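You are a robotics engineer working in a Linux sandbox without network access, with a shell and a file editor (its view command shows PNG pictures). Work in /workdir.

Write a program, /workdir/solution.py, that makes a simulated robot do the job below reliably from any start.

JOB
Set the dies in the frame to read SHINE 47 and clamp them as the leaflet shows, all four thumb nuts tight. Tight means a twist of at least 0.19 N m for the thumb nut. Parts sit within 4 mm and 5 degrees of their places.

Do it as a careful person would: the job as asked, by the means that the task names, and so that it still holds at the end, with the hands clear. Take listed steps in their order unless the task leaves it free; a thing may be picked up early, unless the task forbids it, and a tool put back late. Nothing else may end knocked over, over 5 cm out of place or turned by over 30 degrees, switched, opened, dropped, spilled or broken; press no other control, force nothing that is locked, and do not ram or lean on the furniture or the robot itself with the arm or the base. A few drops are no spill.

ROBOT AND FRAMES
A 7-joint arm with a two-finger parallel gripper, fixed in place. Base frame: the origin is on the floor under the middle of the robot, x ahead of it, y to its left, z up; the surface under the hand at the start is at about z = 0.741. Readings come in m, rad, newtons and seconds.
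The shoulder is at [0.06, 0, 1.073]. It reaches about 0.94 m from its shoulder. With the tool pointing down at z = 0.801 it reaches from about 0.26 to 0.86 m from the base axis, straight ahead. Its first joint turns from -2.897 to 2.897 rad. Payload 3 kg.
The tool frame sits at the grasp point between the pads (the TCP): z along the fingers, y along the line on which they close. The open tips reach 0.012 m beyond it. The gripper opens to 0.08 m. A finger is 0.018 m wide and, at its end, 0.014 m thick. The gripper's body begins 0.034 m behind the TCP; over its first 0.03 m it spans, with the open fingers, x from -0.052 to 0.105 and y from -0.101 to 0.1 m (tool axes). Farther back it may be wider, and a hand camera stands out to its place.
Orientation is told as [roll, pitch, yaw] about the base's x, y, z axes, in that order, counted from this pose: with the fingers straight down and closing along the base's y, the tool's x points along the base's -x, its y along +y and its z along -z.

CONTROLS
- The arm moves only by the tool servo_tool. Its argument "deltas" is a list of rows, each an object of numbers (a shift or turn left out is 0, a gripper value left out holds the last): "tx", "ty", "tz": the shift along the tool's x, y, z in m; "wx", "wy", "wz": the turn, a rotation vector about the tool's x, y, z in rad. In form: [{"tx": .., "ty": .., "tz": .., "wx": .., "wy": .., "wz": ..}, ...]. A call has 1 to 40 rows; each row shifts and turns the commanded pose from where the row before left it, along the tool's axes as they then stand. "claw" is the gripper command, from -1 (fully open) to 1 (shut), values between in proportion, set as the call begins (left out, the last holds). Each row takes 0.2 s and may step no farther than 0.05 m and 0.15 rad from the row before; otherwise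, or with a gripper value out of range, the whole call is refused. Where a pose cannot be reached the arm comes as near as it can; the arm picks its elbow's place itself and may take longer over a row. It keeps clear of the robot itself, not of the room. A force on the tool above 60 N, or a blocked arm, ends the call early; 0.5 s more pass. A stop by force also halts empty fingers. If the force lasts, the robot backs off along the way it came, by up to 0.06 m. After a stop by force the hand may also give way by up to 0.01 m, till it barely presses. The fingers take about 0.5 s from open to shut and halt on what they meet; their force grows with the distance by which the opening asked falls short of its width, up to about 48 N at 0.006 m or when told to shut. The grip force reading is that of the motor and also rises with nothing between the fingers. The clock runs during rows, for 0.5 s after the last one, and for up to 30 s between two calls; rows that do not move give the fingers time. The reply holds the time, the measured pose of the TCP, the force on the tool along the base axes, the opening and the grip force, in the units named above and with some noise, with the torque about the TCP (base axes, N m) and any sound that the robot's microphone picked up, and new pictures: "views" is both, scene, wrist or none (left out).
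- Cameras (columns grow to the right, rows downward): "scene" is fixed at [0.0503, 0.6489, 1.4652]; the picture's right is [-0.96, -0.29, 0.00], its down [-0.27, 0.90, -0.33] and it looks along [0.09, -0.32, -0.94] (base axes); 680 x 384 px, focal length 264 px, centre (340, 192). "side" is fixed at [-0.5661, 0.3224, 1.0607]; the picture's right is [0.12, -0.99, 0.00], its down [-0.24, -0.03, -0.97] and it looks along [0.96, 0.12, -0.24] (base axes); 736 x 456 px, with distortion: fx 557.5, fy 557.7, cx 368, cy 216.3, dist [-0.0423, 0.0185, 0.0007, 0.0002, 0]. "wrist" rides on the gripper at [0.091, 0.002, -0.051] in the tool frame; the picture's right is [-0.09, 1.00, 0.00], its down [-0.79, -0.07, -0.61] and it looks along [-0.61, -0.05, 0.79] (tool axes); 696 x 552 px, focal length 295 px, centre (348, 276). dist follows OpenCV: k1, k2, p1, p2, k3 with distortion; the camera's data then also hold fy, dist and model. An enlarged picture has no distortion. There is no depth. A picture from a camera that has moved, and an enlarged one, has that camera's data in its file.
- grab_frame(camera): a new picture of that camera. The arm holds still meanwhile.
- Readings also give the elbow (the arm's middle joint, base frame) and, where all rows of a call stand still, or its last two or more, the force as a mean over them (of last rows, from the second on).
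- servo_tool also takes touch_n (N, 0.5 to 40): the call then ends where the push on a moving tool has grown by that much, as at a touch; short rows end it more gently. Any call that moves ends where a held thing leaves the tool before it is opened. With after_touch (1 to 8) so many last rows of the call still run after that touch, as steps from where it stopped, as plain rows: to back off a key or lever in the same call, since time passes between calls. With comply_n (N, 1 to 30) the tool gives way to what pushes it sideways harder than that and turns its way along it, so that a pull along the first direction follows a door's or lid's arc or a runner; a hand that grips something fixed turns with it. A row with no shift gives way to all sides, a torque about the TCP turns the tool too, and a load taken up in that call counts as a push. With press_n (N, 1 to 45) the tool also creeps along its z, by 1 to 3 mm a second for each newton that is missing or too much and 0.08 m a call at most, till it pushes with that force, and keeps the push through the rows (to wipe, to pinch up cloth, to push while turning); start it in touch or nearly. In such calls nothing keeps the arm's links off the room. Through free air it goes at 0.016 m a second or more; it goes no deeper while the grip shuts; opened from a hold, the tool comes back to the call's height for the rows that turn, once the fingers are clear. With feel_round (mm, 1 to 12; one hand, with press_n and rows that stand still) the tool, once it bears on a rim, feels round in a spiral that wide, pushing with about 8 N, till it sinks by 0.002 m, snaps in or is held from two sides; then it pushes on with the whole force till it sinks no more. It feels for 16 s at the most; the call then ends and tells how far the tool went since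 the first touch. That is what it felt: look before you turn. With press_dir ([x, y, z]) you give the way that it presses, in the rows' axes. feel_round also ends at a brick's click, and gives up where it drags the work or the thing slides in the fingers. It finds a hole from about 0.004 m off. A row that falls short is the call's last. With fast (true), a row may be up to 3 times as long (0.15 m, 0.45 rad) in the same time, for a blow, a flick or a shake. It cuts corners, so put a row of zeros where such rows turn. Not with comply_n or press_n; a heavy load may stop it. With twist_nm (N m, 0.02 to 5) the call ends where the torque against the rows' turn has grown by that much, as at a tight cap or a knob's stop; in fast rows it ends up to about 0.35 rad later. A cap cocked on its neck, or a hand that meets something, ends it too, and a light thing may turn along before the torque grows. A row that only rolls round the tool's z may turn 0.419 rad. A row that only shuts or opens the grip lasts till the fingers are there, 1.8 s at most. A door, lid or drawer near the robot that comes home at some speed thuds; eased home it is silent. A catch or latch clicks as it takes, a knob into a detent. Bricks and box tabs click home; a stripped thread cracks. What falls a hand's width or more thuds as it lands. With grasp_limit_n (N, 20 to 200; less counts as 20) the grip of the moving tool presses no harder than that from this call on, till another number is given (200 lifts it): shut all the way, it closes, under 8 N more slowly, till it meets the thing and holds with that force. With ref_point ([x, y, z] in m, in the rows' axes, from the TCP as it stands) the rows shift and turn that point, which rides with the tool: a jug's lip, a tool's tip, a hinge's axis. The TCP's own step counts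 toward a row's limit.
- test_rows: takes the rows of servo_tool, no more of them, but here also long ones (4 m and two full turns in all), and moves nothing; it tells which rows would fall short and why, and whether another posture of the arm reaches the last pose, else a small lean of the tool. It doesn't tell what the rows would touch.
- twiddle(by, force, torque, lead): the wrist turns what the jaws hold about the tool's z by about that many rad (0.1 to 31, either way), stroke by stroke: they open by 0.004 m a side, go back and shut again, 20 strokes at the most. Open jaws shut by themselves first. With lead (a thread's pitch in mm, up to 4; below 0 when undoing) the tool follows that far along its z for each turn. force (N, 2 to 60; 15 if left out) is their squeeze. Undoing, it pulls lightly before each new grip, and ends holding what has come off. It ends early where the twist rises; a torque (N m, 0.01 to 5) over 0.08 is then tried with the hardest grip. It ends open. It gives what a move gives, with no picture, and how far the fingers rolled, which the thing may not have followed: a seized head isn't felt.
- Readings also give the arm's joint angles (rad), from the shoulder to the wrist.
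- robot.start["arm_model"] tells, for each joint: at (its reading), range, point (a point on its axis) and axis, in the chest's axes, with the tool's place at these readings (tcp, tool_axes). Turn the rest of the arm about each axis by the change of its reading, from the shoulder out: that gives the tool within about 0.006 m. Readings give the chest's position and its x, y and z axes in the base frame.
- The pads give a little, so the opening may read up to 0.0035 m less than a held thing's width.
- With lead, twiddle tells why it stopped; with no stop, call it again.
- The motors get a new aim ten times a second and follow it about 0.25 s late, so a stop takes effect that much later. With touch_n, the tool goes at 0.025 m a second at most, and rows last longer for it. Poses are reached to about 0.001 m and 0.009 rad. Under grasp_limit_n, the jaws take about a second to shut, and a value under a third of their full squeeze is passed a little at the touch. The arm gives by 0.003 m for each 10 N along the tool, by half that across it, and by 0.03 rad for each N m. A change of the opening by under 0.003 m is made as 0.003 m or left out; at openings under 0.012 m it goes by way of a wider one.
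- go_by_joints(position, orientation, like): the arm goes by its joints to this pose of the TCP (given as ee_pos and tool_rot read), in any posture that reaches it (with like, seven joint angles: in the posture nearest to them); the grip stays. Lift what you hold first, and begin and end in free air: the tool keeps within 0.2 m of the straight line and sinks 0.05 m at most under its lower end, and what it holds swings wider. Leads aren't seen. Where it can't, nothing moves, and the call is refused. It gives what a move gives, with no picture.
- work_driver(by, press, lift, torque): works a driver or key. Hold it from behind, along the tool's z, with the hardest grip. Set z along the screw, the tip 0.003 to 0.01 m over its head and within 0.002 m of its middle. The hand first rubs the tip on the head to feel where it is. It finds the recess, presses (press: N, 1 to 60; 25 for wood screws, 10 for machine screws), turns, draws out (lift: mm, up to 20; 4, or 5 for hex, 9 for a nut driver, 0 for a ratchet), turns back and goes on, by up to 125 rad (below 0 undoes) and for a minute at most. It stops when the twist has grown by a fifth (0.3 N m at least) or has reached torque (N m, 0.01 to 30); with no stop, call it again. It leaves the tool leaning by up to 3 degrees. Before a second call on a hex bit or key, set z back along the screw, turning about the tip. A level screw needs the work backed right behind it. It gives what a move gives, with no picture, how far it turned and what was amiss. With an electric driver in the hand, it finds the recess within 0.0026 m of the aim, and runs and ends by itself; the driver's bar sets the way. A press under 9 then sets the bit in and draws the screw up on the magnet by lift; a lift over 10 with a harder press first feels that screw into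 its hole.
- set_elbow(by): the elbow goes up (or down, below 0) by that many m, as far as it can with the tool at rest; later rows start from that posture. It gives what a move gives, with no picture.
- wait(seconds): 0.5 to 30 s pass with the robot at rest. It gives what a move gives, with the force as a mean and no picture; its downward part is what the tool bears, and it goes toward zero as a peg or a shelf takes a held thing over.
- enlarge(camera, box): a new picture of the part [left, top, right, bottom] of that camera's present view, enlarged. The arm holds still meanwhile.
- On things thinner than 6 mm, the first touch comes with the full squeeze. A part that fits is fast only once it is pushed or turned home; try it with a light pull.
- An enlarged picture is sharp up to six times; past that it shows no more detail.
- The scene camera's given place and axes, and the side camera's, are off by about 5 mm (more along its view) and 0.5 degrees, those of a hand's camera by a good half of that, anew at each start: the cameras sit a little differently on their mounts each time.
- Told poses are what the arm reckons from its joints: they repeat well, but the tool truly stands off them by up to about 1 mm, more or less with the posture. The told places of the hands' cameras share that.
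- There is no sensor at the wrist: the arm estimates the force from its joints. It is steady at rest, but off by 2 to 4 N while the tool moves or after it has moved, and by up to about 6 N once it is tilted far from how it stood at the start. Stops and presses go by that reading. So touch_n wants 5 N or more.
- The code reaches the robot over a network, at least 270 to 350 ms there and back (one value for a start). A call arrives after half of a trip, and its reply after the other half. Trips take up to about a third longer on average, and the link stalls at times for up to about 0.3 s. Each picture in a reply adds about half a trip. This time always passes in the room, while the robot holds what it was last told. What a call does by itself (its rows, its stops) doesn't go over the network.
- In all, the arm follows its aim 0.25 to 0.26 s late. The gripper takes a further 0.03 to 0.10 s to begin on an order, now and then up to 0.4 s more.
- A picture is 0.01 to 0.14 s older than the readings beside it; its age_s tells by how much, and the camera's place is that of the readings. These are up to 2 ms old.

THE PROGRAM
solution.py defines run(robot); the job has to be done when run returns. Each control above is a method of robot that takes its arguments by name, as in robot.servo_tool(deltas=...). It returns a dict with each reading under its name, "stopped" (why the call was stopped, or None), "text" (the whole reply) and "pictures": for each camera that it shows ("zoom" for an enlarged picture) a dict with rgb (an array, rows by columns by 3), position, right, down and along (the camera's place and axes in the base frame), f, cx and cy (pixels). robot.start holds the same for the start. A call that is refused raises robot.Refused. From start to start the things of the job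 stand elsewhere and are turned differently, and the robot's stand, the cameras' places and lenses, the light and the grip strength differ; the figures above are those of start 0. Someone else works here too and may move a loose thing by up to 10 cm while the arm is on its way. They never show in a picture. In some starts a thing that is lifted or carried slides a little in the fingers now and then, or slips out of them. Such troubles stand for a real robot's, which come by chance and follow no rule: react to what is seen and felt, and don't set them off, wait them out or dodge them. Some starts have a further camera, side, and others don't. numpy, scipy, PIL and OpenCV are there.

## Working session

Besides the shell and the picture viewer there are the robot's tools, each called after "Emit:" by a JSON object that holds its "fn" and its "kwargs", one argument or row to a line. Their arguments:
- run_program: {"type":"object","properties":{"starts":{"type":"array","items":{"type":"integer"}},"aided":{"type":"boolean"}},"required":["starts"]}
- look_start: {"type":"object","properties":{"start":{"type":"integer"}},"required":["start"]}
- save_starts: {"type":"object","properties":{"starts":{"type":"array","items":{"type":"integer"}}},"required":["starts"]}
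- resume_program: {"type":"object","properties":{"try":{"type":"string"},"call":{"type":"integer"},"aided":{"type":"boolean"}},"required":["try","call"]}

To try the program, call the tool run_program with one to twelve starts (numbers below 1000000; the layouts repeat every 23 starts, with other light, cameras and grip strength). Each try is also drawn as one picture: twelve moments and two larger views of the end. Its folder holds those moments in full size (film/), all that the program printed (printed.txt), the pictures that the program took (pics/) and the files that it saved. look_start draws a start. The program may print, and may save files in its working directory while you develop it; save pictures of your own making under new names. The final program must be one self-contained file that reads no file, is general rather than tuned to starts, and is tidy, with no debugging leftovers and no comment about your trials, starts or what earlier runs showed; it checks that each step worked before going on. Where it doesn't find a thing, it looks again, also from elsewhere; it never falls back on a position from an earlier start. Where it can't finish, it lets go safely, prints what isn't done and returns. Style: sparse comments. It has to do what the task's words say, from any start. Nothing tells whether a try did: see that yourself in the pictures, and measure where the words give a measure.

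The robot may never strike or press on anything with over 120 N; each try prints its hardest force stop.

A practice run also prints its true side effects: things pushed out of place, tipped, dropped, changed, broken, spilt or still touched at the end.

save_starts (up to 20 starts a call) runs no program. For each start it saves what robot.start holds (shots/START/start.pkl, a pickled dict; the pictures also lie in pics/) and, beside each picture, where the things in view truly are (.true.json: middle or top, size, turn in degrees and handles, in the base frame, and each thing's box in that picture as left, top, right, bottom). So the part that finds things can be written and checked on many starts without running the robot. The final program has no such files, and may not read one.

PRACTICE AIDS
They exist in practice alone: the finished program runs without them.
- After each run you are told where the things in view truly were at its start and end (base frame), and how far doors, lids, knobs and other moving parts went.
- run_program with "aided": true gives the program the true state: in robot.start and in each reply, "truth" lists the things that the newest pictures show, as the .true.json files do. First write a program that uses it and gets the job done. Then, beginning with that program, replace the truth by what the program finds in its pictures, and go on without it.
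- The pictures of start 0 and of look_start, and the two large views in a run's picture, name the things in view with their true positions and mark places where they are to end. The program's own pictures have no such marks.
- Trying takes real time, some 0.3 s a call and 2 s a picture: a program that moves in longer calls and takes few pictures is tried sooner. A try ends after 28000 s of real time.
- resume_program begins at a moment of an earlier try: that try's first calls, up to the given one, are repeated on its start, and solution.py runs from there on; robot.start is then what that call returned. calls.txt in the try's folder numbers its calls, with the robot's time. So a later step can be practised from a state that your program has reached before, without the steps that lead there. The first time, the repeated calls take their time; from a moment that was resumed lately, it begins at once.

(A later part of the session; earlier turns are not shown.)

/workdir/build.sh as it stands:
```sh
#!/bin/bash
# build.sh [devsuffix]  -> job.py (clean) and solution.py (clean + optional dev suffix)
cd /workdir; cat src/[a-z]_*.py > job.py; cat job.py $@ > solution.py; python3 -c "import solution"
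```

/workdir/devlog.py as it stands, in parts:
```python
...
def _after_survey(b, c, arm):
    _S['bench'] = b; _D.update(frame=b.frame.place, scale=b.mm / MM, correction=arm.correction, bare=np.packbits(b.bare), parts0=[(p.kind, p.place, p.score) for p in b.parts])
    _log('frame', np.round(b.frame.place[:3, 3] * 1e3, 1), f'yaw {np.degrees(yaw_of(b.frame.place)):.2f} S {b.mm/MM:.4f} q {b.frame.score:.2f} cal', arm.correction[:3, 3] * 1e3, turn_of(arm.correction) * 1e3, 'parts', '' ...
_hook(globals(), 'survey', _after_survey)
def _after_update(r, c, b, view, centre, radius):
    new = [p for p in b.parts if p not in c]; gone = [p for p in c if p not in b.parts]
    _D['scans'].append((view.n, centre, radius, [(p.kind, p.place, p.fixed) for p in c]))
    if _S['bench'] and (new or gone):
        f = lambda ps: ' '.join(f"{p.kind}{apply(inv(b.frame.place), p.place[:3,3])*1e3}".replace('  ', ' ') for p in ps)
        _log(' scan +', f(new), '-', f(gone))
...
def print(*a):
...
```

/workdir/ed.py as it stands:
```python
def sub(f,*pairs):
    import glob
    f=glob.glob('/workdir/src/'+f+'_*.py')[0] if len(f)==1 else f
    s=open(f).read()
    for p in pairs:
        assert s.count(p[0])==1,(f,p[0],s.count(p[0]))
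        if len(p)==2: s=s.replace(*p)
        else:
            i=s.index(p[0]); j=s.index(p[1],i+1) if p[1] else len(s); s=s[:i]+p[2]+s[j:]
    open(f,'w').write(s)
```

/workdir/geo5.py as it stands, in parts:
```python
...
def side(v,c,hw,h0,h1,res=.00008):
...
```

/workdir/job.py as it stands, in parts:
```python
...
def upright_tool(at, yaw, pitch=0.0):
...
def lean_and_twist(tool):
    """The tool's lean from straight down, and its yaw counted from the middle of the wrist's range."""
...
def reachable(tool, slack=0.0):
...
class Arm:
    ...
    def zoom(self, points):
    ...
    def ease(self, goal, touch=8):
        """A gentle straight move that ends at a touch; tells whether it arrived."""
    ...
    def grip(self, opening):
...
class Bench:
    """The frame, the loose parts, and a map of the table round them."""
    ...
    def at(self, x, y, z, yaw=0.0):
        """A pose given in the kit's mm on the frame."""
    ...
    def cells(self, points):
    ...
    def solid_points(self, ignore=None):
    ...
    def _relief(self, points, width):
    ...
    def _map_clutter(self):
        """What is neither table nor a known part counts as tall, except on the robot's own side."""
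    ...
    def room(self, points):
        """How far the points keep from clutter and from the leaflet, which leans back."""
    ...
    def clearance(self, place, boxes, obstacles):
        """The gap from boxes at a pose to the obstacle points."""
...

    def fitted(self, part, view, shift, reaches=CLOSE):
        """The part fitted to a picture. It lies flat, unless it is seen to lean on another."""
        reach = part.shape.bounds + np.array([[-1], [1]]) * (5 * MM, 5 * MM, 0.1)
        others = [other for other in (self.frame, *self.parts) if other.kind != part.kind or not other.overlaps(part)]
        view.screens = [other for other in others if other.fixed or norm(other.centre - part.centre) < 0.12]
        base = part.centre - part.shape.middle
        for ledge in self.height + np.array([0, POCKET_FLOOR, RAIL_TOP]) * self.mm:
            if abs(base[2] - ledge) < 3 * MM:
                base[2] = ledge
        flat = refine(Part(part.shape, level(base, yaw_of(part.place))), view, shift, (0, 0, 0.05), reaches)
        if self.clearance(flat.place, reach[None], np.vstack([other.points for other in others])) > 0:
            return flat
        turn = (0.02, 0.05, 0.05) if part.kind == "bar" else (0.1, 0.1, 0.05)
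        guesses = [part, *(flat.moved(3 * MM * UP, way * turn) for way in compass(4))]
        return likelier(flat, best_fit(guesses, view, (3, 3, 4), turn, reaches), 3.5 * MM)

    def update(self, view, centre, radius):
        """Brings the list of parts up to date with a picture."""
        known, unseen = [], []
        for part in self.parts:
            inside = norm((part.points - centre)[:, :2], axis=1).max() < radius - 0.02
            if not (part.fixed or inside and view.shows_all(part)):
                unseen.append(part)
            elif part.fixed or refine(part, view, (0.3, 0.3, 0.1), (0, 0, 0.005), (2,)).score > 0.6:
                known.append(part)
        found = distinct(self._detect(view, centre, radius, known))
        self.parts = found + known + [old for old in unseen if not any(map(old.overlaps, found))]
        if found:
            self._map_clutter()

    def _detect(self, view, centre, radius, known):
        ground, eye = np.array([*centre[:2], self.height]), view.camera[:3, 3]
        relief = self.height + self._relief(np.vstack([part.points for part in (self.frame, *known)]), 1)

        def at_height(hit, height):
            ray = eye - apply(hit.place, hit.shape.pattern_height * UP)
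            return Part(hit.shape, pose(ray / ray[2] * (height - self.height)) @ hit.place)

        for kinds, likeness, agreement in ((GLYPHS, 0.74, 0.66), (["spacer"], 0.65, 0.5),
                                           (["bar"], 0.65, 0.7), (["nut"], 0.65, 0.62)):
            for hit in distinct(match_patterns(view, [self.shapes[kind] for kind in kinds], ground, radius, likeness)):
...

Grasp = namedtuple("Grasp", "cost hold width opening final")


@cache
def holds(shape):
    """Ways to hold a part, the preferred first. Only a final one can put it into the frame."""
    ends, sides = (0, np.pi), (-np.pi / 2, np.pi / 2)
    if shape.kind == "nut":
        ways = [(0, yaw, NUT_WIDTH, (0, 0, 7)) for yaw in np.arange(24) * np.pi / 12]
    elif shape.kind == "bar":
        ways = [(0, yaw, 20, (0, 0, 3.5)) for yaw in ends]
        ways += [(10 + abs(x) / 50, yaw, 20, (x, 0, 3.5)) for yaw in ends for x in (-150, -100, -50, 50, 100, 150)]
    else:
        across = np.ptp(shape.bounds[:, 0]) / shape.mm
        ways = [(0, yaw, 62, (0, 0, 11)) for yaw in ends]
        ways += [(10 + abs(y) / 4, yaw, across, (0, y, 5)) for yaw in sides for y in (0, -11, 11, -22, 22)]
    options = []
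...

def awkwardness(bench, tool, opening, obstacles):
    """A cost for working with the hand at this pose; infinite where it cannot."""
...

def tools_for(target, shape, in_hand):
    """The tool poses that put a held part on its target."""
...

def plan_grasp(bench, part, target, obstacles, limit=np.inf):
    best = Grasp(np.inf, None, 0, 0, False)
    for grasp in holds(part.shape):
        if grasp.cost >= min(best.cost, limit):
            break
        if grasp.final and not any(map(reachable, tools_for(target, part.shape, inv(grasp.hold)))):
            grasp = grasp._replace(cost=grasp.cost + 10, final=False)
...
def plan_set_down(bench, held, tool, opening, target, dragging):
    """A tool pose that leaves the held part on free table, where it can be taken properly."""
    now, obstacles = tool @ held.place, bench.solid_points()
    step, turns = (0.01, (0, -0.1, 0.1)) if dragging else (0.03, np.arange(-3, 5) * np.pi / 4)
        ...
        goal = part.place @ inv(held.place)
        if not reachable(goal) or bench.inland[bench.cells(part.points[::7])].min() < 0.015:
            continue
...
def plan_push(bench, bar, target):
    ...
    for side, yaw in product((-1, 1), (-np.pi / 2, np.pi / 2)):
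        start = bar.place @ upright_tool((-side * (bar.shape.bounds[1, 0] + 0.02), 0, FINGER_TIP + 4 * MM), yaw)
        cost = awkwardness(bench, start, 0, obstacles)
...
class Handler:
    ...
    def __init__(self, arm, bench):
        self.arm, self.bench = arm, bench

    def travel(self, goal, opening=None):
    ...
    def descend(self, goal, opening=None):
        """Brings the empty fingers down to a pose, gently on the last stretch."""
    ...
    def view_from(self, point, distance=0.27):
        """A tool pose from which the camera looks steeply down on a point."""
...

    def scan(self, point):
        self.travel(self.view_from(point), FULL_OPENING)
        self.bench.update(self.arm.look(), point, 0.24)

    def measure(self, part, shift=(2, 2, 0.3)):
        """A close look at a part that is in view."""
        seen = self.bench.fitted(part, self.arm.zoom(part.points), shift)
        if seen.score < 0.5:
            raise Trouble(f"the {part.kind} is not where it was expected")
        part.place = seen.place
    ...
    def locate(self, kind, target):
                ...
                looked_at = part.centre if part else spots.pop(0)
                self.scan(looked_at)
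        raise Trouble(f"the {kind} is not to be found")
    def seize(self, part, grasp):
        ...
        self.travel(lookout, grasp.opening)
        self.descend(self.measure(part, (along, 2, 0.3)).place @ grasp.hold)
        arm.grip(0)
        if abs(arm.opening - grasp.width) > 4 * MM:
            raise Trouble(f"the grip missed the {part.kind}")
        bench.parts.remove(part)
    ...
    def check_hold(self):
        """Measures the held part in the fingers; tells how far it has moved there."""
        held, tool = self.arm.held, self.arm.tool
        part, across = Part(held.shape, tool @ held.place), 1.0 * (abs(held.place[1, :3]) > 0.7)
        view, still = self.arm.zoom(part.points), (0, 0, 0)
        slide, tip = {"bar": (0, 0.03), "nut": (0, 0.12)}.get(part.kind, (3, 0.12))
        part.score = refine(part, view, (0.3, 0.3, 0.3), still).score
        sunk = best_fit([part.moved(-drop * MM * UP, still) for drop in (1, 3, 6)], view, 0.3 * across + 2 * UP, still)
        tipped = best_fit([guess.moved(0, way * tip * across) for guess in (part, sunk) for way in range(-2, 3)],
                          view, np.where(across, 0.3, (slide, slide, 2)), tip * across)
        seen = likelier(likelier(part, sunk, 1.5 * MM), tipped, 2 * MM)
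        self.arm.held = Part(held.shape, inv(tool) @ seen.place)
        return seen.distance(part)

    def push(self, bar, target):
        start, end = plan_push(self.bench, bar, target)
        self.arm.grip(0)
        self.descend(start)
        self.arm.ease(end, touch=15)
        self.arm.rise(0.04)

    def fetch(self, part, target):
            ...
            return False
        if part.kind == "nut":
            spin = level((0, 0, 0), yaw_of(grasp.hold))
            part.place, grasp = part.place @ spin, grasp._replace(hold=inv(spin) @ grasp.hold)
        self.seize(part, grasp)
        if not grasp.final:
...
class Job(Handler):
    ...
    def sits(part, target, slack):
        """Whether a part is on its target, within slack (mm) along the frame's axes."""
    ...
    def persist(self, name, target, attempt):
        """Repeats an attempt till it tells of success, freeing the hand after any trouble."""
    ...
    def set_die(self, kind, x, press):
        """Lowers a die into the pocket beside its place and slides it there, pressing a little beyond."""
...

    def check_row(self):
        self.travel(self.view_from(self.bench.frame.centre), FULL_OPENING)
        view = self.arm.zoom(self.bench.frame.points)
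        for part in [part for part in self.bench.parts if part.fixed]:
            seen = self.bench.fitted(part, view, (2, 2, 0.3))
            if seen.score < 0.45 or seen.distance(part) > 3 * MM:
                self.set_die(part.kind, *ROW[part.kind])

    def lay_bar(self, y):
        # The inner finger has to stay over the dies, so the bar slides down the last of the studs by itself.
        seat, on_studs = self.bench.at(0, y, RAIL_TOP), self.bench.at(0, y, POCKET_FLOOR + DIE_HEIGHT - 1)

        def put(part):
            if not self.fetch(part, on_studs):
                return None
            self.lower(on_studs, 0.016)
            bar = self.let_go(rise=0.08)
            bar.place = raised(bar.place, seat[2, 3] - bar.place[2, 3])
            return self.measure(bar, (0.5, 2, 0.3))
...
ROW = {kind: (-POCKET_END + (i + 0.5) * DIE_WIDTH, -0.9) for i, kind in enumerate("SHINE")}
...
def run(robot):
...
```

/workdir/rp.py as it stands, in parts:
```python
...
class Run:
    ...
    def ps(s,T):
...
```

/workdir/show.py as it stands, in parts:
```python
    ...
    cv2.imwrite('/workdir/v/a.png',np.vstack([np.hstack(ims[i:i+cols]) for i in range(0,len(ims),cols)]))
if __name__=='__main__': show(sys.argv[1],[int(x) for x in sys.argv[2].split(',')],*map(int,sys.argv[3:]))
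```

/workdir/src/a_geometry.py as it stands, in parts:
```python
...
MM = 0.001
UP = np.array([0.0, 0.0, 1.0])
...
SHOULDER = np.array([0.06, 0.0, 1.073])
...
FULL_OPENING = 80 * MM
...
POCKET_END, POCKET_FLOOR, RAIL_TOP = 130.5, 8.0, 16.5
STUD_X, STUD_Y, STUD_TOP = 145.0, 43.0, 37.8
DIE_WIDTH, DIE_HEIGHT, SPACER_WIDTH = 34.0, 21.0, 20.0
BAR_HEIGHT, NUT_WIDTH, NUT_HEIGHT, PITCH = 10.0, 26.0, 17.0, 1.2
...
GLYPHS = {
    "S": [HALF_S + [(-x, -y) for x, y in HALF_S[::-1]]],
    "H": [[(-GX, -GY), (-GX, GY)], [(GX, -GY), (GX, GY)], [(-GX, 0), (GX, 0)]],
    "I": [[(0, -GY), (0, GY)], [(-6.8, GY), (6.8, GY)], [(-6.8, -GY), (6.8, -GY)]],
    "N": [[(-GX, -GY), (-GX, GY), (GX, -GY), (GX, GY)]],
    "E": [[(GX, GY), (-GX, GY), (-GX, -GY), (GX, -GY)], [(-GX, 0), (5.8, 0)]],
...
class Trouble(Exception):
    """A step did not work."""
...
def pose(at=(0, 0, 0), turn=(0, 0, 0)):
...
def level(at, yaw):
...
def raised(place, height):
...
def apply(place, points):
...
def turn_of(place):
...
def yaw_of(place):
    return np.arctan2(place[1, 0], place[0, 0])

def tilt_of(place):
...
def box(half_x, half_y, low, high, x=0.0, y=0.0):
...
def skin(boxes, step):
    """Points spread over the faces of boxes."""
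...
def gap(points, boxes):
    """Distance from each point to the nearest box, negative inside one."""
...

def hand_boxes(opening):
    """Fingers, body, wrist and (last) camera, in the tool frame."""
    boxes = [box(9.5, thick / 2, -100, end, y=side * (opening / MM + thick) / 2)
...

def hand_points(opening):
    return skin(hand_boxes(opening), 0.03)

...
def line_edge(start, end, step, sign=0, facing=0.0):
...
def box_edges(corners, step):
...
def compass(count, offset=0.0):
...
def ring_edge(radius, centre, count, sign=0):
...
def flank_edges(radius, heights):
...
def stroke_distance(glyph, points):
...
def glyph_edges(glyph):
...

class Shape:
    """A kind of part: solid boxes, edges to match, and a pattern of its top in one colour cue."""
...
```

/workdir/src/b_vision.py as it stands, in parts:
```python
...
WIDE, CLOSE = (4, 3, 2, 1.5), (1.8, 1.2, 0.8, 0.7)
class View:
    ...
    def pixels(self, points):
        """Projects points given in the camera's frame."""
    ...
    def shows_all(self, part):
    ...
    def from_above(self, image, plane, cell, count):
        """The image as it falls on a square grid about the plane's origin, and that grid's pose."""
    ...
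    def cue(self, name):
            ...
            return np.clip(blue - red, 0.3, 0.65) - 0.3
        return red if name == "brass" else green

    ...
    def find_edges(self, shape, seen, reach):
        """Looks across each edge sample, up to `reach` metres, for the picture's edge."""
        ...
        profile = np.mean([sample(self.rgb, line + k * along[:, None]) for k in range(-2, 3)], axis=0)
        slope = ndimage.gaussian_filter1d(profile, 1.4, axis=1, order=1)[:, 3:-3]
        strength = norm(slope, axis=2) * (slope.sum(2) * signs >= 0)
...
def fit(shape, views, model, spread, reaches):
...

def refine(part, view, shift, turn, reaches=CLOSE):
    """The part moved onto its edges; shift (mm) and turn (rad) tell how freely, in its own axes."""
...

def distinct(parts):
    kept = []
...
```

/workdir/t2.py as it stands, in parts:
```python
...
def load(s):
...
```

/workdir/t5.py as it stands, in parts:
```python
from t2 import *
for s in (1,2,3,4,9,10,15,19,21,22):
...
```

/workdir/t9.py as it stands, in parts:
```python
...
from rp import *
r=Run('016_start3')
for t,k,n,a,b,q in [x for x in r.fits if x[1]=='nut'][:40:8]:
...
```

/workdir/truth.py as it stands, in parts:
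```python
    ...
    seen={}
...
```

View /workdir/v/a.png

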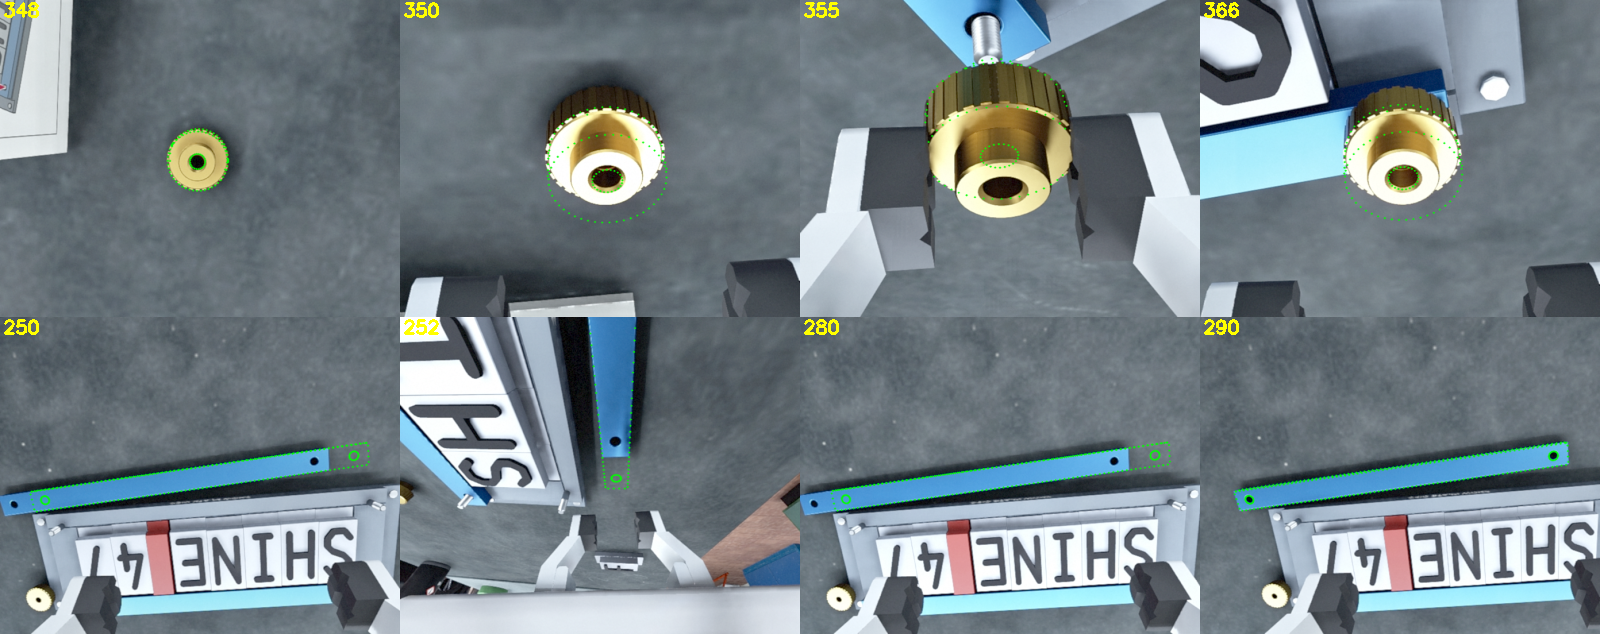

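```bash
cd /workdir && cat > /tmp/e5.py <<'EOF'
import sys; sys.path.insert(0,'/workdir')
from ed import sub
sub('a',("class Shape:",None,'''Pattern = namedtuple("Pattern", "shape roll cue height turns image")


class Shape:
    """A kind of part: solid boxes, edges to match, the rolls about its y at which it can lie,
    and patterns of how it looks from above, the upright one first."""

    CELL = 2.0

    def __init__(self, kind, scale):
        self.kind, self.mm = kind, scale * MM
        self.period = 2 * np.pi if kind in "EF471" else np.pi
        self.rolls, self.tint, self.roughness, self.patterns = np.radians([0, -90, 90, 180]), np.eye(3), 0, []
        boxes, edges = getattr(self, "_die" if kind in GLYPHS else "_" + kind)()
        self.boxes = np.array(boxes) * self.mm
        self.edges = np.vstack(edges)
        self.edges[:, :3] *= self.mm
        self.points = np.vstack([skin(self.boxes, 4 * MM), self.edges[::4, :3]])
        self.middle = UP * self.points[:, 2].max() / 2

    def _draw(self, cue, height, turns, half_x, half_y, inside, roll=0.0):
        x, y = np.meshgrid(np.arange(-half_x, half_x + 1, self.CELL), np.arange(-half_y, half_y + 1, self.CELL))
        self.patterns.append(Pattern(self, roll, cue, height * self.mm, turns, np.float32(np.tanh(inside(x, y) / 1.5))))

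    def _die(self):
        self._draw("grey", 19.5, 24, 16, 30, lambda x, y: stroke_distance(self.kind, np.dstack([x, y, 0 * x])) - 3.4)
        self._draw("grey", 30, 24, 22, 50, lambda x, y: np.minimum(10 - abs(x), 37 - abs(y)), np.pi / 2)
        self._draw("grey", 21, 24, 26, 50, lambda x, y: np.minimum(17 - abs(x), 40 - abs(y)), np.pi)
        boxes = [box(DIE_WIDTH / 2, 40, 0, 8), box(16.9, 31, 8, 18)]
        return boxes, box_edges(box(DIE_WIDTH / 2, 40, 0.6, 8), 3) + box_edges(boxes[1], 3) + glyph_edges(self.kind)

    def _spacer(self):
        self.tint = np.array([[1.2], [-0.6], [-0.6]])
        self._draw("red", 11, 24, 22, 60, lambda x, y: np.minimum(12 - abs(x), 40 - abs(y)))
        boxes = [box(SPACER_WIDTH / 2, 40, 0, 8), box(9.9, 31, 8, 20.8)]
        return boxes, box_edges(box(SPACER_WIDTH / 2, 40, 0.6, 8), 2) + box_edges(boxes[1], 2)

    def _bar(self):
        self.rolls = np.zeros(1)
        self._draw("blue", 7, 120, 172, 18, lambda x, y: np.minimum(158 - abs(x), 11 - abs(y)))
        boxes = [box(157.8, 9.8, 0, BAR_HEIGHT - 0.2)]
        holes = [ring_edge(4, (x, 0, BAR_HEIGHT), 64, 1) for x in (-STUD_X, STUD_X)]
        return boxes, box_edges(boxes[0], 5) + holes

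    def _nut(self):
        self.rolls, self.roughness = np.radians([0, -49, 49, -90, 90, 180]), 2.5
        self._draw("brass", NUT_HEIGHT, 1, 18, 18, lambda x, y: 5 - abs(np.hypot(x, y) - 8.3))
        self._draw("yellow", 13, 1, 22, 22, lambda x, y: 12 - np.hypot(x, y), np.pi / 2)
        boxes = [box(x, y, 7, NUT_HEIGHT) for x, y in ((12.5, 3.3), (11.2, 6.4), (9.1, 9.1), (6.4, 11.2), (3.3, 12.5))]
        rings = [ring_edge(12.9, z * UP, 48) for z in (7, NUT_HEIGHT)]
        rings += [ring_edge(7, 0 * UP, 32), ring_edge(3.3, NUT_HEIGHT * UP, 24, 1), ring_edge(3.3, 0 * UP, 24, -1)]
        return boxes + [box(5, 5, 0, 7)], rings + flank_edges(13.1, range(8, 17, 2)) + flank_edges(7, (2, 4, 6))

    def _frame(self):
        boxes, edges = [box(178, 55, 0, POCKET_FLOOR)], []
        for s in (-1, 1):
            boxes += [box(160, 7.25, 8, RAIL_TOP, y=s * 47.75), box(14.5, 55, 8, RAIL_TOP, x=s * 145.8)]
            boxes += [box(3, 3, RAIL_TOP, STUD_TOP, s * STUD_X, y) for y in (-STUD_Y, STUD_Y)]
            edges += [line_edge((s * 140, s * 55, RAIL_TOP), (-s * 140, s * 55, RAIL_TOP), 5.6, -1),
                      line_edge((s * 178, -s * 40, 8), (s * 178, s * 40, 8), 4, -1, (s, 0, 1.5)),
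                      line_edge((s * 130.8, s * 36, 15), (s * 130.8, -s * 36, 15), 3.6, -1, (-s, 0, 0.3))]
        return boxes, edges

    def lying(self, ground, yaw, roll=0.0):
        """A part that lies level with its middle over a point of the ground."""
        rolled = pose(turn=(0, roll, 0)) @ pose(-self.middle)
        return Part(self, level(ground - UP * apply(rolled, self.points)[:, 2].min(), yaw) @ rolled)


class Part:
    def __init__(self, shape, place, score=1.0):
        self.shape, self.kind, self.place, self.score = shape, shape.kind, place, score
        self.fixed = False

    @property
    def centre(self):
        return apply(self.place, self.shape.middle)

    @property
    def points(self):
        return apply(self.place, self.shape.points)

    @property
    def toppled(self):
        return tilt_of(self.place) > 0.6

    def moved(self, axes, shift, turn=(0, 0, 0), score=1.0):
        """The part shifted, and turned about its middle, in the axes of a pose."""
        shift, turn = axes[:3, :3] @ shift, axes[:3, :3] @ turn
        return Part(self.shape, pose(self.centre + shift, turn) @ pose(-self.centre) @ self.place, score)

    def distance(self, other):
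        return norm(self.points - other.points, axis=1).max()

    def overlaps(self, other):
        return min(gap(apply(inv(a.place), [b.centre]), a.shape.boxes)[0]
                   for a, b in ((self, other), (other, self))) < 3 * MM


'''),("    return np.arctan2(place[1, 0], place[0, 0])","    return np.arctan2(-place[0, 1], place[1, 1])"))
sub('b',("""        return red if name == "brass" else green""","""        if name == "yellow":
            return np.clip(np.minimum(red, green + 0.2) - blue, 0.3, 0.8) - 0.3
        return red if name == "brass" else green"""),
("slope = ndimage.gaussian_filter1d(profile, 1.4","slope = ndimage.gaussian_filter1d(profile @ shape.tint, 1.4"),
("def refine(part, view","def distinct",'''def refine(part, view, axes, shift, turn=(0, 0, 0), reaches=CLOSE):
    """The part moved onto its edges; shift (mm) and turn (rad) tell how freely, along the given axes."""
    def model(values):
        return [inv(view.camera) @ part.moved(axes, values[:3], values[3:]).place]

    values, score = fit(part.shape, [view], model, [*np.multiply(shift, MM), *turn], reaches)
    return part.moved(axes, values[:3], values[3:], score)


def best_of(parts):
    """The part that fits best; the first is the expected one and wins a near tie."""
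    parts = list(parts)
    return max(parts, key=lambda part: part.score + 0.08 * (part is parts[0]))


def likelier(usual, unusual, apart):
    """The usual pose of a part, unless one well apart from it fits far better."""
    return unusual if unusual.distance(usual) > apart and 0.78 * unusual.score > usual.score else usual


def match_patterns(view, patterns, centre, radius, least):
    """Parts whose pattern shows about a point of the plane that they lie on."""
    first, hits = patterns[0], []
    image, cell = view.cue(first.cue), Shape.CELL * first.shape.mm
    count = 2 * int(radius / cell) + 1
    grain = np.random.default_rng(0).normal(0, 0.03, (count, count)).astype(np.float32)
    for yaw in np.arange(first.turns) * np.pi / first.turns:
        top, grid = view.from_above(image, level(centre + first.height * UP, yaw), cell, count)
        for pattern in patterns:
            for flip in range(round(pattern.shape.period / np.pi)):
                scores = cv2.matchTemplate(top + grain, np.rot90(pattern.image, 2 * flip), cv2.TM_CCOEFF_NORMED)
                peaks = (scores > least) & (scores == cv2.dilate(scores, np.ones((9, 9))))
                for spot in np.argwhere(peaks):
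                    row, column = spot + np.array(pattern.image.shape) // 2
                    ground = apply(grid, (column, row, -first.height))
                    hits.append(pattern.shape.lying(ground, yaw + flip * np.pi, pattern.roll))
                    hits[-1].score = scores[tuple(spot)]
    return hits


'''))
sub('d',("    def fitted(self, part",None,'''    def fitted(self, part, view, shift, reaches=CLOSE):
        """The part fitted to a picture. It lies level on some face, unless it is seen to lean on another."""
        shape, points, yaw = part.shape, part.points, yaw_of(part.place)
        others = [other for other in (self.frame, *self.parts) if other.kind != part.kind or not other.overlaps(part)]
        view.screens = [other for other in others if other.fixed or norm(other.centre - part.centre) < 0.12]
        ground, axes = np.array([*part.centre[:2], points[:, 2].min()]), level(part.centre, yaw)
        for ledge in self.height + np.array([0, POCKET_FLOOR, RAIL_TOP]) * self.mm:
            if abs(ground[2] - ledge) < 3.5 * MM:
                ground[2] = ledge
        guesses = sorted((shape.lying(ground, yaw, roll) for roll in shape.rolls), key=part.distance)
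        flat = best_of(refine(guess, view, axes, shift, (0, 0, 0.1), reaches) for guess in guesses)
        extent = abs(apply(inv(axes), points)).max(0) + (5 * MM, 5 * MM, 0.1)
        if self.clearance(axes, np.array([[-extent, extent]]), np.vstack([other.points for other in others])) > 0:
            return flat
        turn = (0.01, 0.05, 0.05) if part.kind == "bar" else (0.12, 0.12, 0.05)
        guesses = [part, *(flat.moved(axes, 3 * MM * UP, way * turn) for way in compass(4))]
        leaning = best_of(refine(guess, view, axes, (3, 3, 4), turn, reaches) for guess in guesses)
        return likelier(flat, leaning, 3.5 * MM)

    def update(self, view, centre, radius, wanted=None):
        """Brings the list of parts up to date with a picture. A wanted kind is also sought toppled."""
        known, unseen = [], []
        for part in self.parts:
            inside = norm((part.points - centre)[:, :2], axis=1).max() < radius - 0.02
            if not (part.fixed or inside and view.shows_all(part)):
                unseen.append(part)
            elif part.fixed or refine(part, view, part.place, (0.2, 0.2, 0.2), reaches=(2,)).score > 0.65:
                known.append(part)
        view.screens = []
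        found = distinct(part for kinds in (GLYPHS, ["spacer"], ["bar"], ["nut"]) for part in
                         self._detect(view, [self.shapes[kind].patterns[0] for kind in kinds], centre, radius, known))
        if wanted and all(part.kind != wanted or part.fixed for part in found + known + unseen):
            found += distinct(part for pattern in self.shapes[wanted].patterns[1:]
                              for part in self._detect(view, [pattern], centre, radius, known + found))
        self.parts = found + known + [old for old in unseen if not any(map(old.overlaps, found))]
        if found:
            self._map_clutter()

    def _detect(self, view, patterns, centre, radius, known):
        first, ground = patterns[0], np.array([*centre[:2], self.height])
        relief = self.height + self._relief(np.vstack([part.points for part in (self.frame, *known)]), 1)
        spins = np.arange(6 if first.cue == "yellow" else 1) * np.pi / 6

        def at_height(height, spin=0.0):
            ray = view.camera[:3, 3] - (*hit.centre[:2], self.height + first.height)
            return hit.moved(np.eye(4), ray / ray[2] * (height - self.height), spin * UP)

        for hit in distinct(match_patterns(view, patterns, ground, radius, 0.7 if len(patterns) > 1 else 0.62)):
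            if self.inland[self.cells(hit.centre)] < -0.045 or not view.shows_all(hit):
                continue
            if any(old.kind == hit.kind and old.overlaps(at_height(old.points[:, 2].min())) for old in known):
                continue
            ledges = np.unique(np.percentile(relief[self.cells(hit.points)], (30, 55, 85)).round(3))
            part = best_of(self.fitted(at_height(*way), view, (5, 5, 0.5), WIDE) for way in product(ledges, spins))
            if part.score > (0.5 if part.kind == "spacer" else 0.66) and not any(map(part.overlaps, known)):
                yield Part(part.shape, part.place, (hit.score + part.score) / 2)


'''))
sub('e',("def awkwardness(",'def tools_for','''def lean_to_set_down(held):
    """The tool's pitch that brings a held part as near upright as the table lets the hand."""
    hand, wanted = hand_points(0.05), np.arctan2(held.place[0, 2], -held.place[2, 2])
    for pitch in np.linspace(np.clip(wanted, -STEEPEST, STEEPEST), 0, 24):
        up = np.array([np.sin(pitch), 0, -np.cos(pitch)])
        if (hand @ up + 0.04 * hand[:, 2]).min() > (held.points @ up).min() + 2 * MM:
            break
    return pitch


def righting_holds(part):
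    """Ways to hold a toppled part, first those that leave it most nearly upright."""
    shape, options = part.shape, []
    if part.kind == "nut":
        ways = [(yaw, NUT_WIDTH, (0, 0, z)) for yaw in np.arange(12) * np.pi / 6 for z in (12, 9.5)]
    else:
        ways = [(yaw, 62, (x, 0, 15)) for yaw in ENDS for x in (0, -9, 9)]
        ways += [(yaw, np.ptp(shape.points[:, 0]) / shape.mm, (0, y, 5)) for yaw in SIDES for y in (0, -32, 32)]
    for (yaw, width, spot), pitch, aside in product(ways, np.arange(-36, 36) * np.pi / 36, (0, -5.5, 5.5)):
        hold = upright_tool(np.multiply(spot, shape.mm), yaw, pitch) @ pose((aside * MM, 0, -8 * MM))
        tool, held = part.place @ hold, Part(shape, inv(hold))
        if -tool[2, 2] > np.cos(STEEPEST) and abs(tool[2, 1]) < 0.4:
            left = tilt_of(upright_tool((0, 0, 0), 0, lean_to_set_down(held)) @ held.place)
            options.append(Grasp(10 + 30 * max(left, 0.15) + abs(aside) / 5, hold, width * shape.mm, 0, False))
    return sorted(options, key=lambda option: option.cost)


def awkwardness(bench, tool, opening, obstacles):
    """A cost for working with the hand at this pose; infinite where it cannot."""
    if not (reachable(tool) and reachable(raised(tool, 0.04))):
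        return np.inf
    points = apply(tool, hand_points(opening))
    clear = min(points[:, 2].min() - bench.height,
                *(bench.clearance(raised(tool, up), hand_boxes(opening), obstacles) for up in (0, 0.012)))
    if clear < 0.5 * MM:
        return np.inf
    return (max(0, 3 - clear / MM) ** 2 + 0.6 * max(0, 8 - bench.room(points) / MM)
            + 0.15 * lean_and_twist(tool)[1] ** 2)


'''),
("def plan_grasp(","        if grasp.cost >= min",'''def plan_grasp(bench, part, target, obstacles, limit=np.inf):
    best, options = Grasp(np.inf, None, 0, 0, False), holds(part.shape)
    if part.toppled:
        options, obstacles = righting_holds(part), np.vstack([obstacles, part.points])
    for grasp in options:
'''),
('''    ends, sides = (0, np.pi), (-np.pi / 2, np.pi / 2)
''',''),('''"cost hold width opening final")
''','''"cost hold width opening final")
ENDS, SIDES = (0, np.pi), (-np.pi / 2, np.pi / 2)
STEEPEST = 1.1
'''),
("(0, 0, 3.5)) for yaw in ends]","(0, 0, 3.5)) for yaw in ENDS]"),("(x, 0, 3.5)) for yaw in ends","(x, 0, 3.5)) for yaw in ENDS"),
("(0, 0, 11)) for yaw in ends","(0, 0, 11)) for yaw in ENDS"),("for yaw in sides","for yaw in SIDES"),("shape.bounds[:, 0]","shape.points[:, 0]"),
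("    now, obstacles = tool @ held.place","        if not reachable(goal) or",'''    now, obstacles, pitch = apply(tool, held.centre), bench.solid_points(), lean_to_set_down(held)
    step, turns = (0.01, (0, -0.1, 0.1)) if dragging else (0.03, np.arange(-3, 5) * np.pi / 4)
    moves = product(np.arange(-12, 13) * step, np.arange(-12, 13) * step, turns)
    best, least = None, np.inf
    for effort, x, y, turn in sorted((20 * np.hypot(x, y) + abs(turn), x, y, turn) for x, y, turn in moves):
        if effort >= least:
            break
        ground, goal = np.array([now[0] + x, now[1] + y, bench.height]), upright_tool(0 * UP, yaw_of(tool) + turn, pitch)
        goal = pose(ground - (*apply(goal, held.centre)[:2], apply(goal, held.points)[:, 2].min())) @ goal
        lying = goal @ held.place
        part = Part(held.shape, level(ground, yaw_of(goal) - np.arctan2(*held.place[1, :2]) * -1))
        if tilt_of(lying) > 0.4:
            # It will have to be turned again, with the hand leaning far to either side.
            effort += 150 * max(0, 0.12 - norm((obstacles[::9] - ground)[:, :2], axis=1).min())
            effort += 60 * abs(norm((ground - SHOULDER)[:2]) - 0.52) + 200 * max(0, 0.1 - bench.inland[bench.cells(ground)])
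        if effort >= least:
            continue
'''),
("bar.shape.bounds[1, 0]","bar.shape.boxes[0, 1, 0]"))
sub('e',("- np.arctan2(*held.place[1, :2]) * -1","+ np.arctan2(*held.place[1, :2])"))
sub('a',("def hand_boxes(opening):","@cache\ndef hand_boxes(opening):"),("def hand_points(opening):","@cache\ndef hand_points(opening):"))
sub('g',("        if seen.score < 0.5:\n","        if seen.score < 0.58:\n"),
("""        self.descend(self.measure(part, (along, 2, 0.3)).place @ grasp.hold)
""","""        expected = part.place
        if norm(turn_of(inv(expected) @ self.measure(part, (along, 2, 0.3)).place)) > 0.3:
            raise Trouble(f"the {part.kind} lies otherwise than it seemed")
        self.descend(part.place @ grasp.hold)
"""),
("        held, tool = self.arm.held, self.arm.tool\n","    def push",'''        held, tool = self.arm.held, self.arm.tool
        part = Part(held.shape, tool @ held.place)
        view = self.arm.zoom(part.points)
        slide, tip = {"bar": (0, 0.03), "nut": (0, 0.12)}.get(part.kind, (3, 0.12))
        sunk = best_of(refine(part.moved(tool, drop * MM * UP), view, tool, (0, 0.3, 2)) for drop in (0, 3, 6))
        tipped = best_of(refine(guess.moved(tool, 0 * UP, (0, way * tip, 0)), view, tool, (slide, 0.3, 2), (0, tip, 0))
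                         for guess in (sunk, part) for way in (0, -1, 1, -2, 2))
        seen = likelier(sunk, tipped, 2 * MM)
        if seen.score < 0.5:
            raise Trouble(f"the {part.kind} does not show in the fingers as it should")
        if seen is tipped or (seen.centre - part.centre) @ tool[:3, 2] > 0:
            self.arm.held = Part(held.shape, inv(tool) @ seen.place)
        return self.arm.held.distance(held)

'''),
("""        self.arm.ease(end, touch=15)
""","""        self.arm.ease(end, touch=15)
        bar.place = pose(self.arm.tool[:3, 3] - start[:3, 3]) @ bar.place
"""),
("""        if part.kind == "nut":
            spin = level((0, 0, 0), yaw_of(grasp.hold))
            part.place, grasp = part.place @ spin, grasp._replace(hold=inv(spin) @ grasp.hold)
""",""),
("    def check_row(self):","    def lay_bar",'''    def check_row(self):
        """Looks over the whole row, and sets again whatever is not in its place."""
        def attempt():
            self.travel(self.view_from(bench.frame.centre), FULL_OPENING)
            view, amiss = self.arm.zoom(bench.frame.points), dict(ROW)
            for part in bench.parts:
                if part.fixed and (seen := bench.fitted(part, view, (2, 2, 0.3))).score > 0.58:
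                    if self.sits(seen, bench.at(ROW[part.kind][0], 0, POCKET_FLOOR), (3, 3, 3)):
                        del amiss[part.kind]
            grips = self.grips
            for kind, place in amiss.items():
                self.set_die(kind, *place)
            return grips == self.grips

        bench = self.bench
        self.persist("row", bench.frame.place, attempt)

'''),
("        self.arm, self.bench = arm, bench\n","        self.arm, self.bench, self.grips = arm, bench, 0\n"),
("        arm.grip(0)\n        if abs","        arm.grip(0)\n        self.grips += 1\n        if abs"),
("    def scan(self, point):","    def scan(self, point, kind):"),("point, 0.24)","point, 0.24, kind)"),("self.scan(looked_at)","self.scan(looked_at, kind)"))
sub('/workdir/devlog.py',("def _after_update(r, c, b, view, centre, radius):","def _after_update(r, c, b, view, centre, radius, wanted=None):"),
("""    if _S['bench'] and (new or gone):""","""    same = lambda p, qs: any(q.kind == p.kind and norm(q.centre - p.centre) < 0.004 for q in qs)
    new, gone = [p for p in new if not same(p, gone)], [p for p in gone if not same(p, new)]
    if _S['bench'] and (new or gone):"""),
("""p.place[:3,3])*1e3}".replace""","""p.place[:3,3])*1e3}t{np.degrees(tilt_of(p.place)):.0f}q{p.score:.2f}".replace"""),
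("''.join(sorted(p.kind[0] for p in b.parts))","''.join(sorted(p.kind[0] + '!' * bool(p.toppled) for p in b.parts))"))
EOF
python3 /tmp/e5.py && ./build.sh devlog.py && python3 t5.py | cut -c1-210 && cat > t11.py <<'EOF'
from rp import *
import sys
# replays the close measures of runs with the present code
def replay(name,kinds=None,verbose=False):
    r=Run(name); b=r.bench(); out={}
    for t,k,n,a,c,q in r.fits:
        if t!='measure' or (kinds and k not in kinds): continue
        b.parts=[]
        for kk,T,f in r.D['screens'][n]:
            if kk!='frame' and not(kk==k and norm(T[:3,3]-a[:3,3])<.01): b.parts.append(Part(r.shapes[kk],T)); b.parts[-1].fixed=f
        p=Part(r.shapes[k],a); f=b.fitted(p,r.view(n),(2,2,.3)); d=norm(f.centre-Part(p.shape,c).centre)
        out.setdefault('die' if len(k)==1 else k,[]).append(f.score)
        if verbose or d>.002 or f.score<.65 or f.toppled: print(' ',n,k,r.ps(f.place),f'{f.score:.2f} was {q:.2f} d {d*1e3:.1f}')
    print(name,{k:np.round(np.percentile(v,(0,10,50)),2).tolist() for k,v in out.items()})
if __name__=='__main__':
    for name in sys.argv[1:]: replay(name)
EOF
python3 t11.py 017_start1 017_start3 017_start9 | tr -s ' '
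```

```text
Still running in the background as job /tmp/bash_jobs.1000/28f60ac074d9 (pid 3825).
```

```bash
cd /workdir && cat /tmp/bash_jobs.1000/28f60ac074d9/stdout /tmp/bash_jobs.1000/28f60ac074d9/stderr; kill -- -$(cat /tmp/bash_jobs.1000/28f60ac074d9/pid); cat > /tmp/p.py <<'EOF'
import sys; sys.path.insert(0,'/workdir')
from t2 import *
import cProfile,pstats
Vs,C,f=load(1); b=Bench(f,Vs)
cProfile.run('for v,c in zip(Vs,C): b.update(v,c,.36)','/tmp/prof')
print([(p.kind,round(np.degrees(tilt_of(p.place))),round(p.score,2)) for p in b.parts])
pstats.Stats('/tmp/prof').sort_stats('cumtime').print_stats(16)
EOF
timeout 300 python3 /tmp/p.py | cut -c1-400 | grep -v '^$' | sed 's/np.float64//g;s#/workdir/##' | tr -s ' '
```

```text
[('spacer', 90, (0.73)), ('1', 90, (0.71)), ('nut', 49, (0.67)), ('nut', 0, (0.89)), ('F', 0, (0.88)), ('7', 0, (0.88)), ('I', 0, (0.87)), ('H', 0, (0.79)), ('spacer', 0, (0.76)), ('4', 0, (0.83)), ('1', 90, (0.82)), ('1', 90, (0.77)), ('1', 90, (0.74)), ('1', 180, np.f
Mon Jan 4 18:47:46 2027 /tmp/prof
 3790888 function calls (3790618 primitive calls) in 16.244 seconds
 Ordered by: cumulative time
 List reduced from 253 to 16 due to restriction <16>
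 ncalls tottime percall cumtime percall filename:lineno(function)
 1 0.000 0.000 16.244 16.244 {built-in method builtins.exec}
 1 0.000 0.000 16.244 16.244 <string>:1(<module>)
 6 0.001 0.000 16.244 2.707 job.py:758(update)
 30/6 0.000 0.000 15.965 2.661 job.py:456(distinct)
 114/6 0.001 0.000 15.953 2.659 {built-in method builtins.sorted}
 46 0.000 0.000 15.953 0.347 job.py:768(<genexpr>)
 64 0.004 0.000 15.953 0.249 job.py:777(_detect)
 197/61 0.001 0.000 9.650 0.158 job.py:425(best_of)
 145 0.001 0.000 9.650 0.067 job.py:792(<genexpr>)
 84 0.006 0.000 9.645 0.115 job.py:739(fitted)
 647 0.006 0.000 9.593 0.015 job.py:416(refine)
 647 0.230 0.000 9.570 0.015 job.py:393(fit)
 2482 0.887 0.000 7.138 0.003 job.py:360(find_edges)
 24 0.216 0.009 6.147 0.256 job.py:436(match_patterns)
 439 0.001 0.000 5.460 0.012 job.py:749(<genexpr>)
 312 0.001 0.000 4.022 0.013 job.py:755(<genexpr>)
```

```bash
cd /workdir && python3 - <<'EOF'
from ed import sub
sub('d',("        guesses = sorted((shape.lying(ground, yaw, roll) for roll in shape.rolls), key=part.distance)\n",
"""        rolls = shape.rolls if part.toppled or reaches is CLOSE and part.kind not in GLYPHS else [0]
        guesses = sorted((shape.lying(ground, yaw, roll) for roll in rolls), key=part.distance)
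"""),("0.7 if len(patterns) > 1 else 0.62","0.74 if len(patterns) > 1 else 0.65"))
EOF
./build.sh devlog.py && (timeout 250 python3 -u t5.py | cut -c1-210 > /tmp/o5 &  timeout 280 python3 -u t11.py 017_start1 017_start3 017_start9 | tr -s ' '; wait); sleep 20; cat /tmp/o5
```

```text
1 16 1:3 4:0 7:0 E:24!(r0.875) F:0 H:0 I:0 N:0 S:16!(r0.840) ba:0 ba:14!(r0.585) nu:0 nu:0 nu:0 nu:0 sp:0 8.4 1.7
2 16 1:0 4:0 7:0 E:0 F:0 H:19!(r0.842) I:0 N:0 S:0 ba:0 ba:3 nu:0 nu:13!(r0.796) nu:0 nu:0 sp:18!(r0.652) 8.4 1.3
3 16 1:0 4:0 7:0 E:0 F:0 H:0 I:0 N:0 S:0 ba:0 ba:0 nu:0 nu:0 nu:6 nu:0 sp:0 9.8 1.5
4 16 1:0 4:0 7:0 E:0 F:0 H:17 I:0 N:0 S:0 ba:0 ba:0 nu:0 nu:0 nu:0 nu:0 sp:0 6.6 1.6
9 17 1:0 1:1 4:13!(r0.749) 7:0 E:0 F:0 H:0 I:0 N:0 S:22!(r0.856) ba:0 ba:inf!(r0.533) nu:0 nu:3 nu:0 nu:16!(r0.668) sp:0 9.0 5.3
10 16 1:0 4:0 7:0 E:0 F:0 H:0 I:21!(r0.866) N:16!(r0.826) S:0 ba:0 ba:0 nu:0 nu:1 nu:7 nu:0 sp:0 6.4 1.5
15 18 1:0 1:0 1:0 4:0 7:0 E:16!(r0.833) F:0 H:10!(r0.632) I:0 N:2 S:0 ba:1 ba:0 nu:0 nu:0 nu:0 nu:2 nu:0 9.3 1.4
19 16 1:0 4:0 7:0 E:16!(r0.839) F:0 H:16!(r0.826) I:16!(r0.777) N:0 S:0 ba:0 ba:0 nu:0 nu:28!(r0.828) nu:17!(r0.841) nu:0 sp:0 7.6 1.6
21 16 1:0 1:0 4:0 7:0 F:0 H:0 I:0 N:0 S:0 ba:0 ba:0 nu:0 nu:0 nu:0 nu:0 sp:0 9.2 1.1
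22 15 1:0 4:13!(r0.802) 7:3 E:24!(r0.881) F:0 H:0 I:0 N:3 S:0 ba:0 ba:0 nu:0 nu:0 nu:0 nu:0 7.8 1.2
python3.13: can't open file '/workdir/t11.py': [Errno 2] No such file or directory
```

```bash
cd /workdir && cat > t11.py <<'EOF'
from rp import *
import sys
# replays the close measures of runs with the present code
def replay(name,kinds=None,verbose=False,prep=None):
    r=Run(name); b=r.bench(); out={}
    if prep: prep(r)
    for t,k,n,a,c,q in r.fits:
        if t!='measure' or (kinds and k not in kinds): continue
        b.parts=[]
        for kk,T,f in r.D['screens'][n]:
            if kk!='frame' and not(kk==k and norm(T[:3,3]-a[:3,3])<.01): b.parts.append(Part(r.shapes[kk],T)); b.parts[-1].fixed=f
        p=Part(r.shapes[k],a); f=b.fitted(p,r.view(n),(2,2,.3)); d=norm(f.centre-Part(p.shape,c).centre)
        out.setdefault('die' if len(k)==1 else k,[]).append(f.score)
        if verbose: print(f'{n}:{f.score:.2f}'+(f'(t{np.degrees(tilt_of(f.place)):.0f})' if tilt_of(f.place)>.01 else ''),end=' ')
        elif d>.002 or f.score<.65 or f.toppled: print(' ',n,k,r.ps(f.place),f'{f.score:.2f} was {q:.2f} d {d*1e3:.1f}')
    print(name,'' if verbose else {k:np.round(np.percentile(v,(0,10,50)),2).tolist() for k,v in out.items()})
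if __name__=='__main__':
    for name in sys.argv[1:]: replay(name)
EOF
cat > /tmp/p.py <<'EOF'
import sys; sys.path.insert(0,'/workdir')
from t11 import *
for tint in (np.array([[1.2],[-.6],[-.6]]),np.array([[2,.15],[-1,.15],[-1,.15]])):
    def prep(r): r.shapes['spacer'].tint=tint
    for n in ('017_start1','017_start3','017_start9','016_start3'): replay(n,['spacer'],True,prep)
for tint in (np.eye(3),np.array([[.7,.3],[.4,.3],[-1.1,.3]])):
    def prep(r): r.shapes['nut'].tint=tint
    for n in ('017_start1','017_start3','017_start9'): replay(n,['nut'],True,prep)
for n in ('017_start1','017_start3','017_start9'): replay(n,['bar'],True)
EOF
timeout 400 python3 /tmp/p.py
```

```text
215:0.61 217:0.82 228:0.98 230:0.85 233:0.50 235:0.97 256:0.66 258:0.94 269:0.98 017_start1 
180:0.42 187:0.60 189:0.90 205:0.97 207:0.75 219:0.75 017_start3 
200:0.70 202:0.81 215:0.96 217:0.62 220:0.76(t180) 017_start9 
189:0.62 191:0.88 202:0.96 204:0.65 016_start3 
215:0.65 217:0.90 228:1.00 230:0.90 233:0.92(t171) 235:0.99 256:0.78 258:0.96 269:1.00 017_start1 
180:0.42 187:0.64 189:0.96 205:0.99 207:0.73 219:0.75 017_start3 
200:0.71 202:0.97 215:0.97 217:0.91 220:0.70 017_start9 
189:0.64 191:0.94 202:0.98 204:0.84(t11) 016_start3 
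326:0.93 328:0.84 344:0.88 347:0.93 349:0.81 365:0.92 368:0.93 370:0.79 386:0.95 389:0.94 391:0.83 408:0.94 017_start1 
256:0.88 258:0.72 274:0.78 277:0.86 279:0.79 295:0.83 298:0.86 300:0.72 317:0.96 320:0.83 322:0.86 338:0.83 017_start3 
335:0.94 337:0.79 348:0.93 350:0.71(t180) 366:0.78(t180) 369:0.81 371:0.83 387:0.89 390:0.82 392:0.81 409:0.88 412:0.93 414:0.83 424:0.88 426:0.87 442:0.84 017_start9 
326:0.92 328:0.89 344:0.95 347:0.93 349:0.80 365:0.93 368:0.94 370:0.78 386:0.94 389:0.94 391:0.87 408:0.93 017_start1 
256:0.90 258:0.71 274:0.78 277:0.84 279:0.76 295:0.84 298:0.87 300:0.70 317:0.96 320:0.82 322:0.87 338:0.84 017_start3 
335:0.93 337:0.82 348:0.93 350:0.70(t180) 366:0.77(t180) 369:0.82 371:0.84 387:0.90 390:0.82 392:0.82 409:0.93 412:0.94 414:0.78 424:0.87 426:0.87 442:0.85 017_start9 
272:1.00 274:0.13 281:0.98 283:0.98 295:0.86 298:0.98 300:1.00 309:1.00 311:0.98 323:0.96 017_start1 
222:0.80 224:0.91 236:0.92 239:0.80 241:0.92 253:0.97 017_start3 
223:0.80 225:0.99 238:0.87 241:0.80 250:0.35 252:0.34 261:0.35 270:0.53(t6) 280:0.50(t7) 282:0.33 290:0.78 292:0.95 302:0.80 304:0.99 316:0.80 318:0.99 330:0.82 017_start9 
```

```bash
cd /workdir && cat > /tmp/p.py <<'EOF'
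import sys; sys.path.insert(0,'/workdir')
from rp import *
ims=[]
for name,m in (('017_start3',180),('017_start3',187),('017_start1',233),('017_start1',215)):
    r=Run(name); b=r.bench(); r.shapes['spacer'].tint=np.array([[2,.15],[-1,.15],[-1,.15]])
    t,k,n,a,c,q=[f for f in r.fits if f[2]==m and f[1]=='spacer'][0]; v=r.view(n)
    v.screens=[Part(r.shapes[kk],T) for kk,T,f in r.D['screens'][n] if kk!=k]
    p=Part(r.shapes[k],a); z=0 if m!=233 else 8*b.mm
    p=p.shape.lying(np.array([*p.centre[:2],b.height+z]),yaw_of(a)); p=refine(p,v,p.place,(2,2,.3),(0,0,.1)); print(m,r.ps(p.place),round(p.score,2),q)
    seen=inv(v.camera)@p.place; e=v.find_edges(p.shape,seen,.0007); px=v.pixels(apply(seen,e.points))
    ok=(e.rising!=0)&(abs(((px-e.pixels)*e.across).sum(1))<2.5*e.step)
    im=(255*(v.rgb/255)**.6).astype('u1')[...,::-1].copy()
    for u,o,ri in zip(px,ok,e.rising): cv2.circle(im,tuple(np.int32(np.rint(u*16))),18,(0,255,0) if o else (255,0,0) if ri else (0,255,255),-1,cv2.LINE_AA,4)
    c=np.clip(px.mean(0).astype(int),210,(486,342)); ims.append(im[c[1]-210:c[1]+210,c[0]-200:c[0]+200])
cv2.imwrite('v/a.png',np.hstack(ims))
EOF
python3 /tmp/p.py
```

```text
180 [ 320.8 -155.7    0.1] yaw 173.8 tilt 0.0 0.42 0.4605809128630705
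187 [ 320.3 -159.8   -0.2] yaw 173.8 tilt 0.0 0.64 0.6611570247933884
233 [47.5 -0.4  7.6] yaw -179.9 tilt 0.0 0.5 0.9125
215 [-288.4  -62.4   -0.1] yaw 35.5 tilt 0.0 0.65 0.6597510373443983
```

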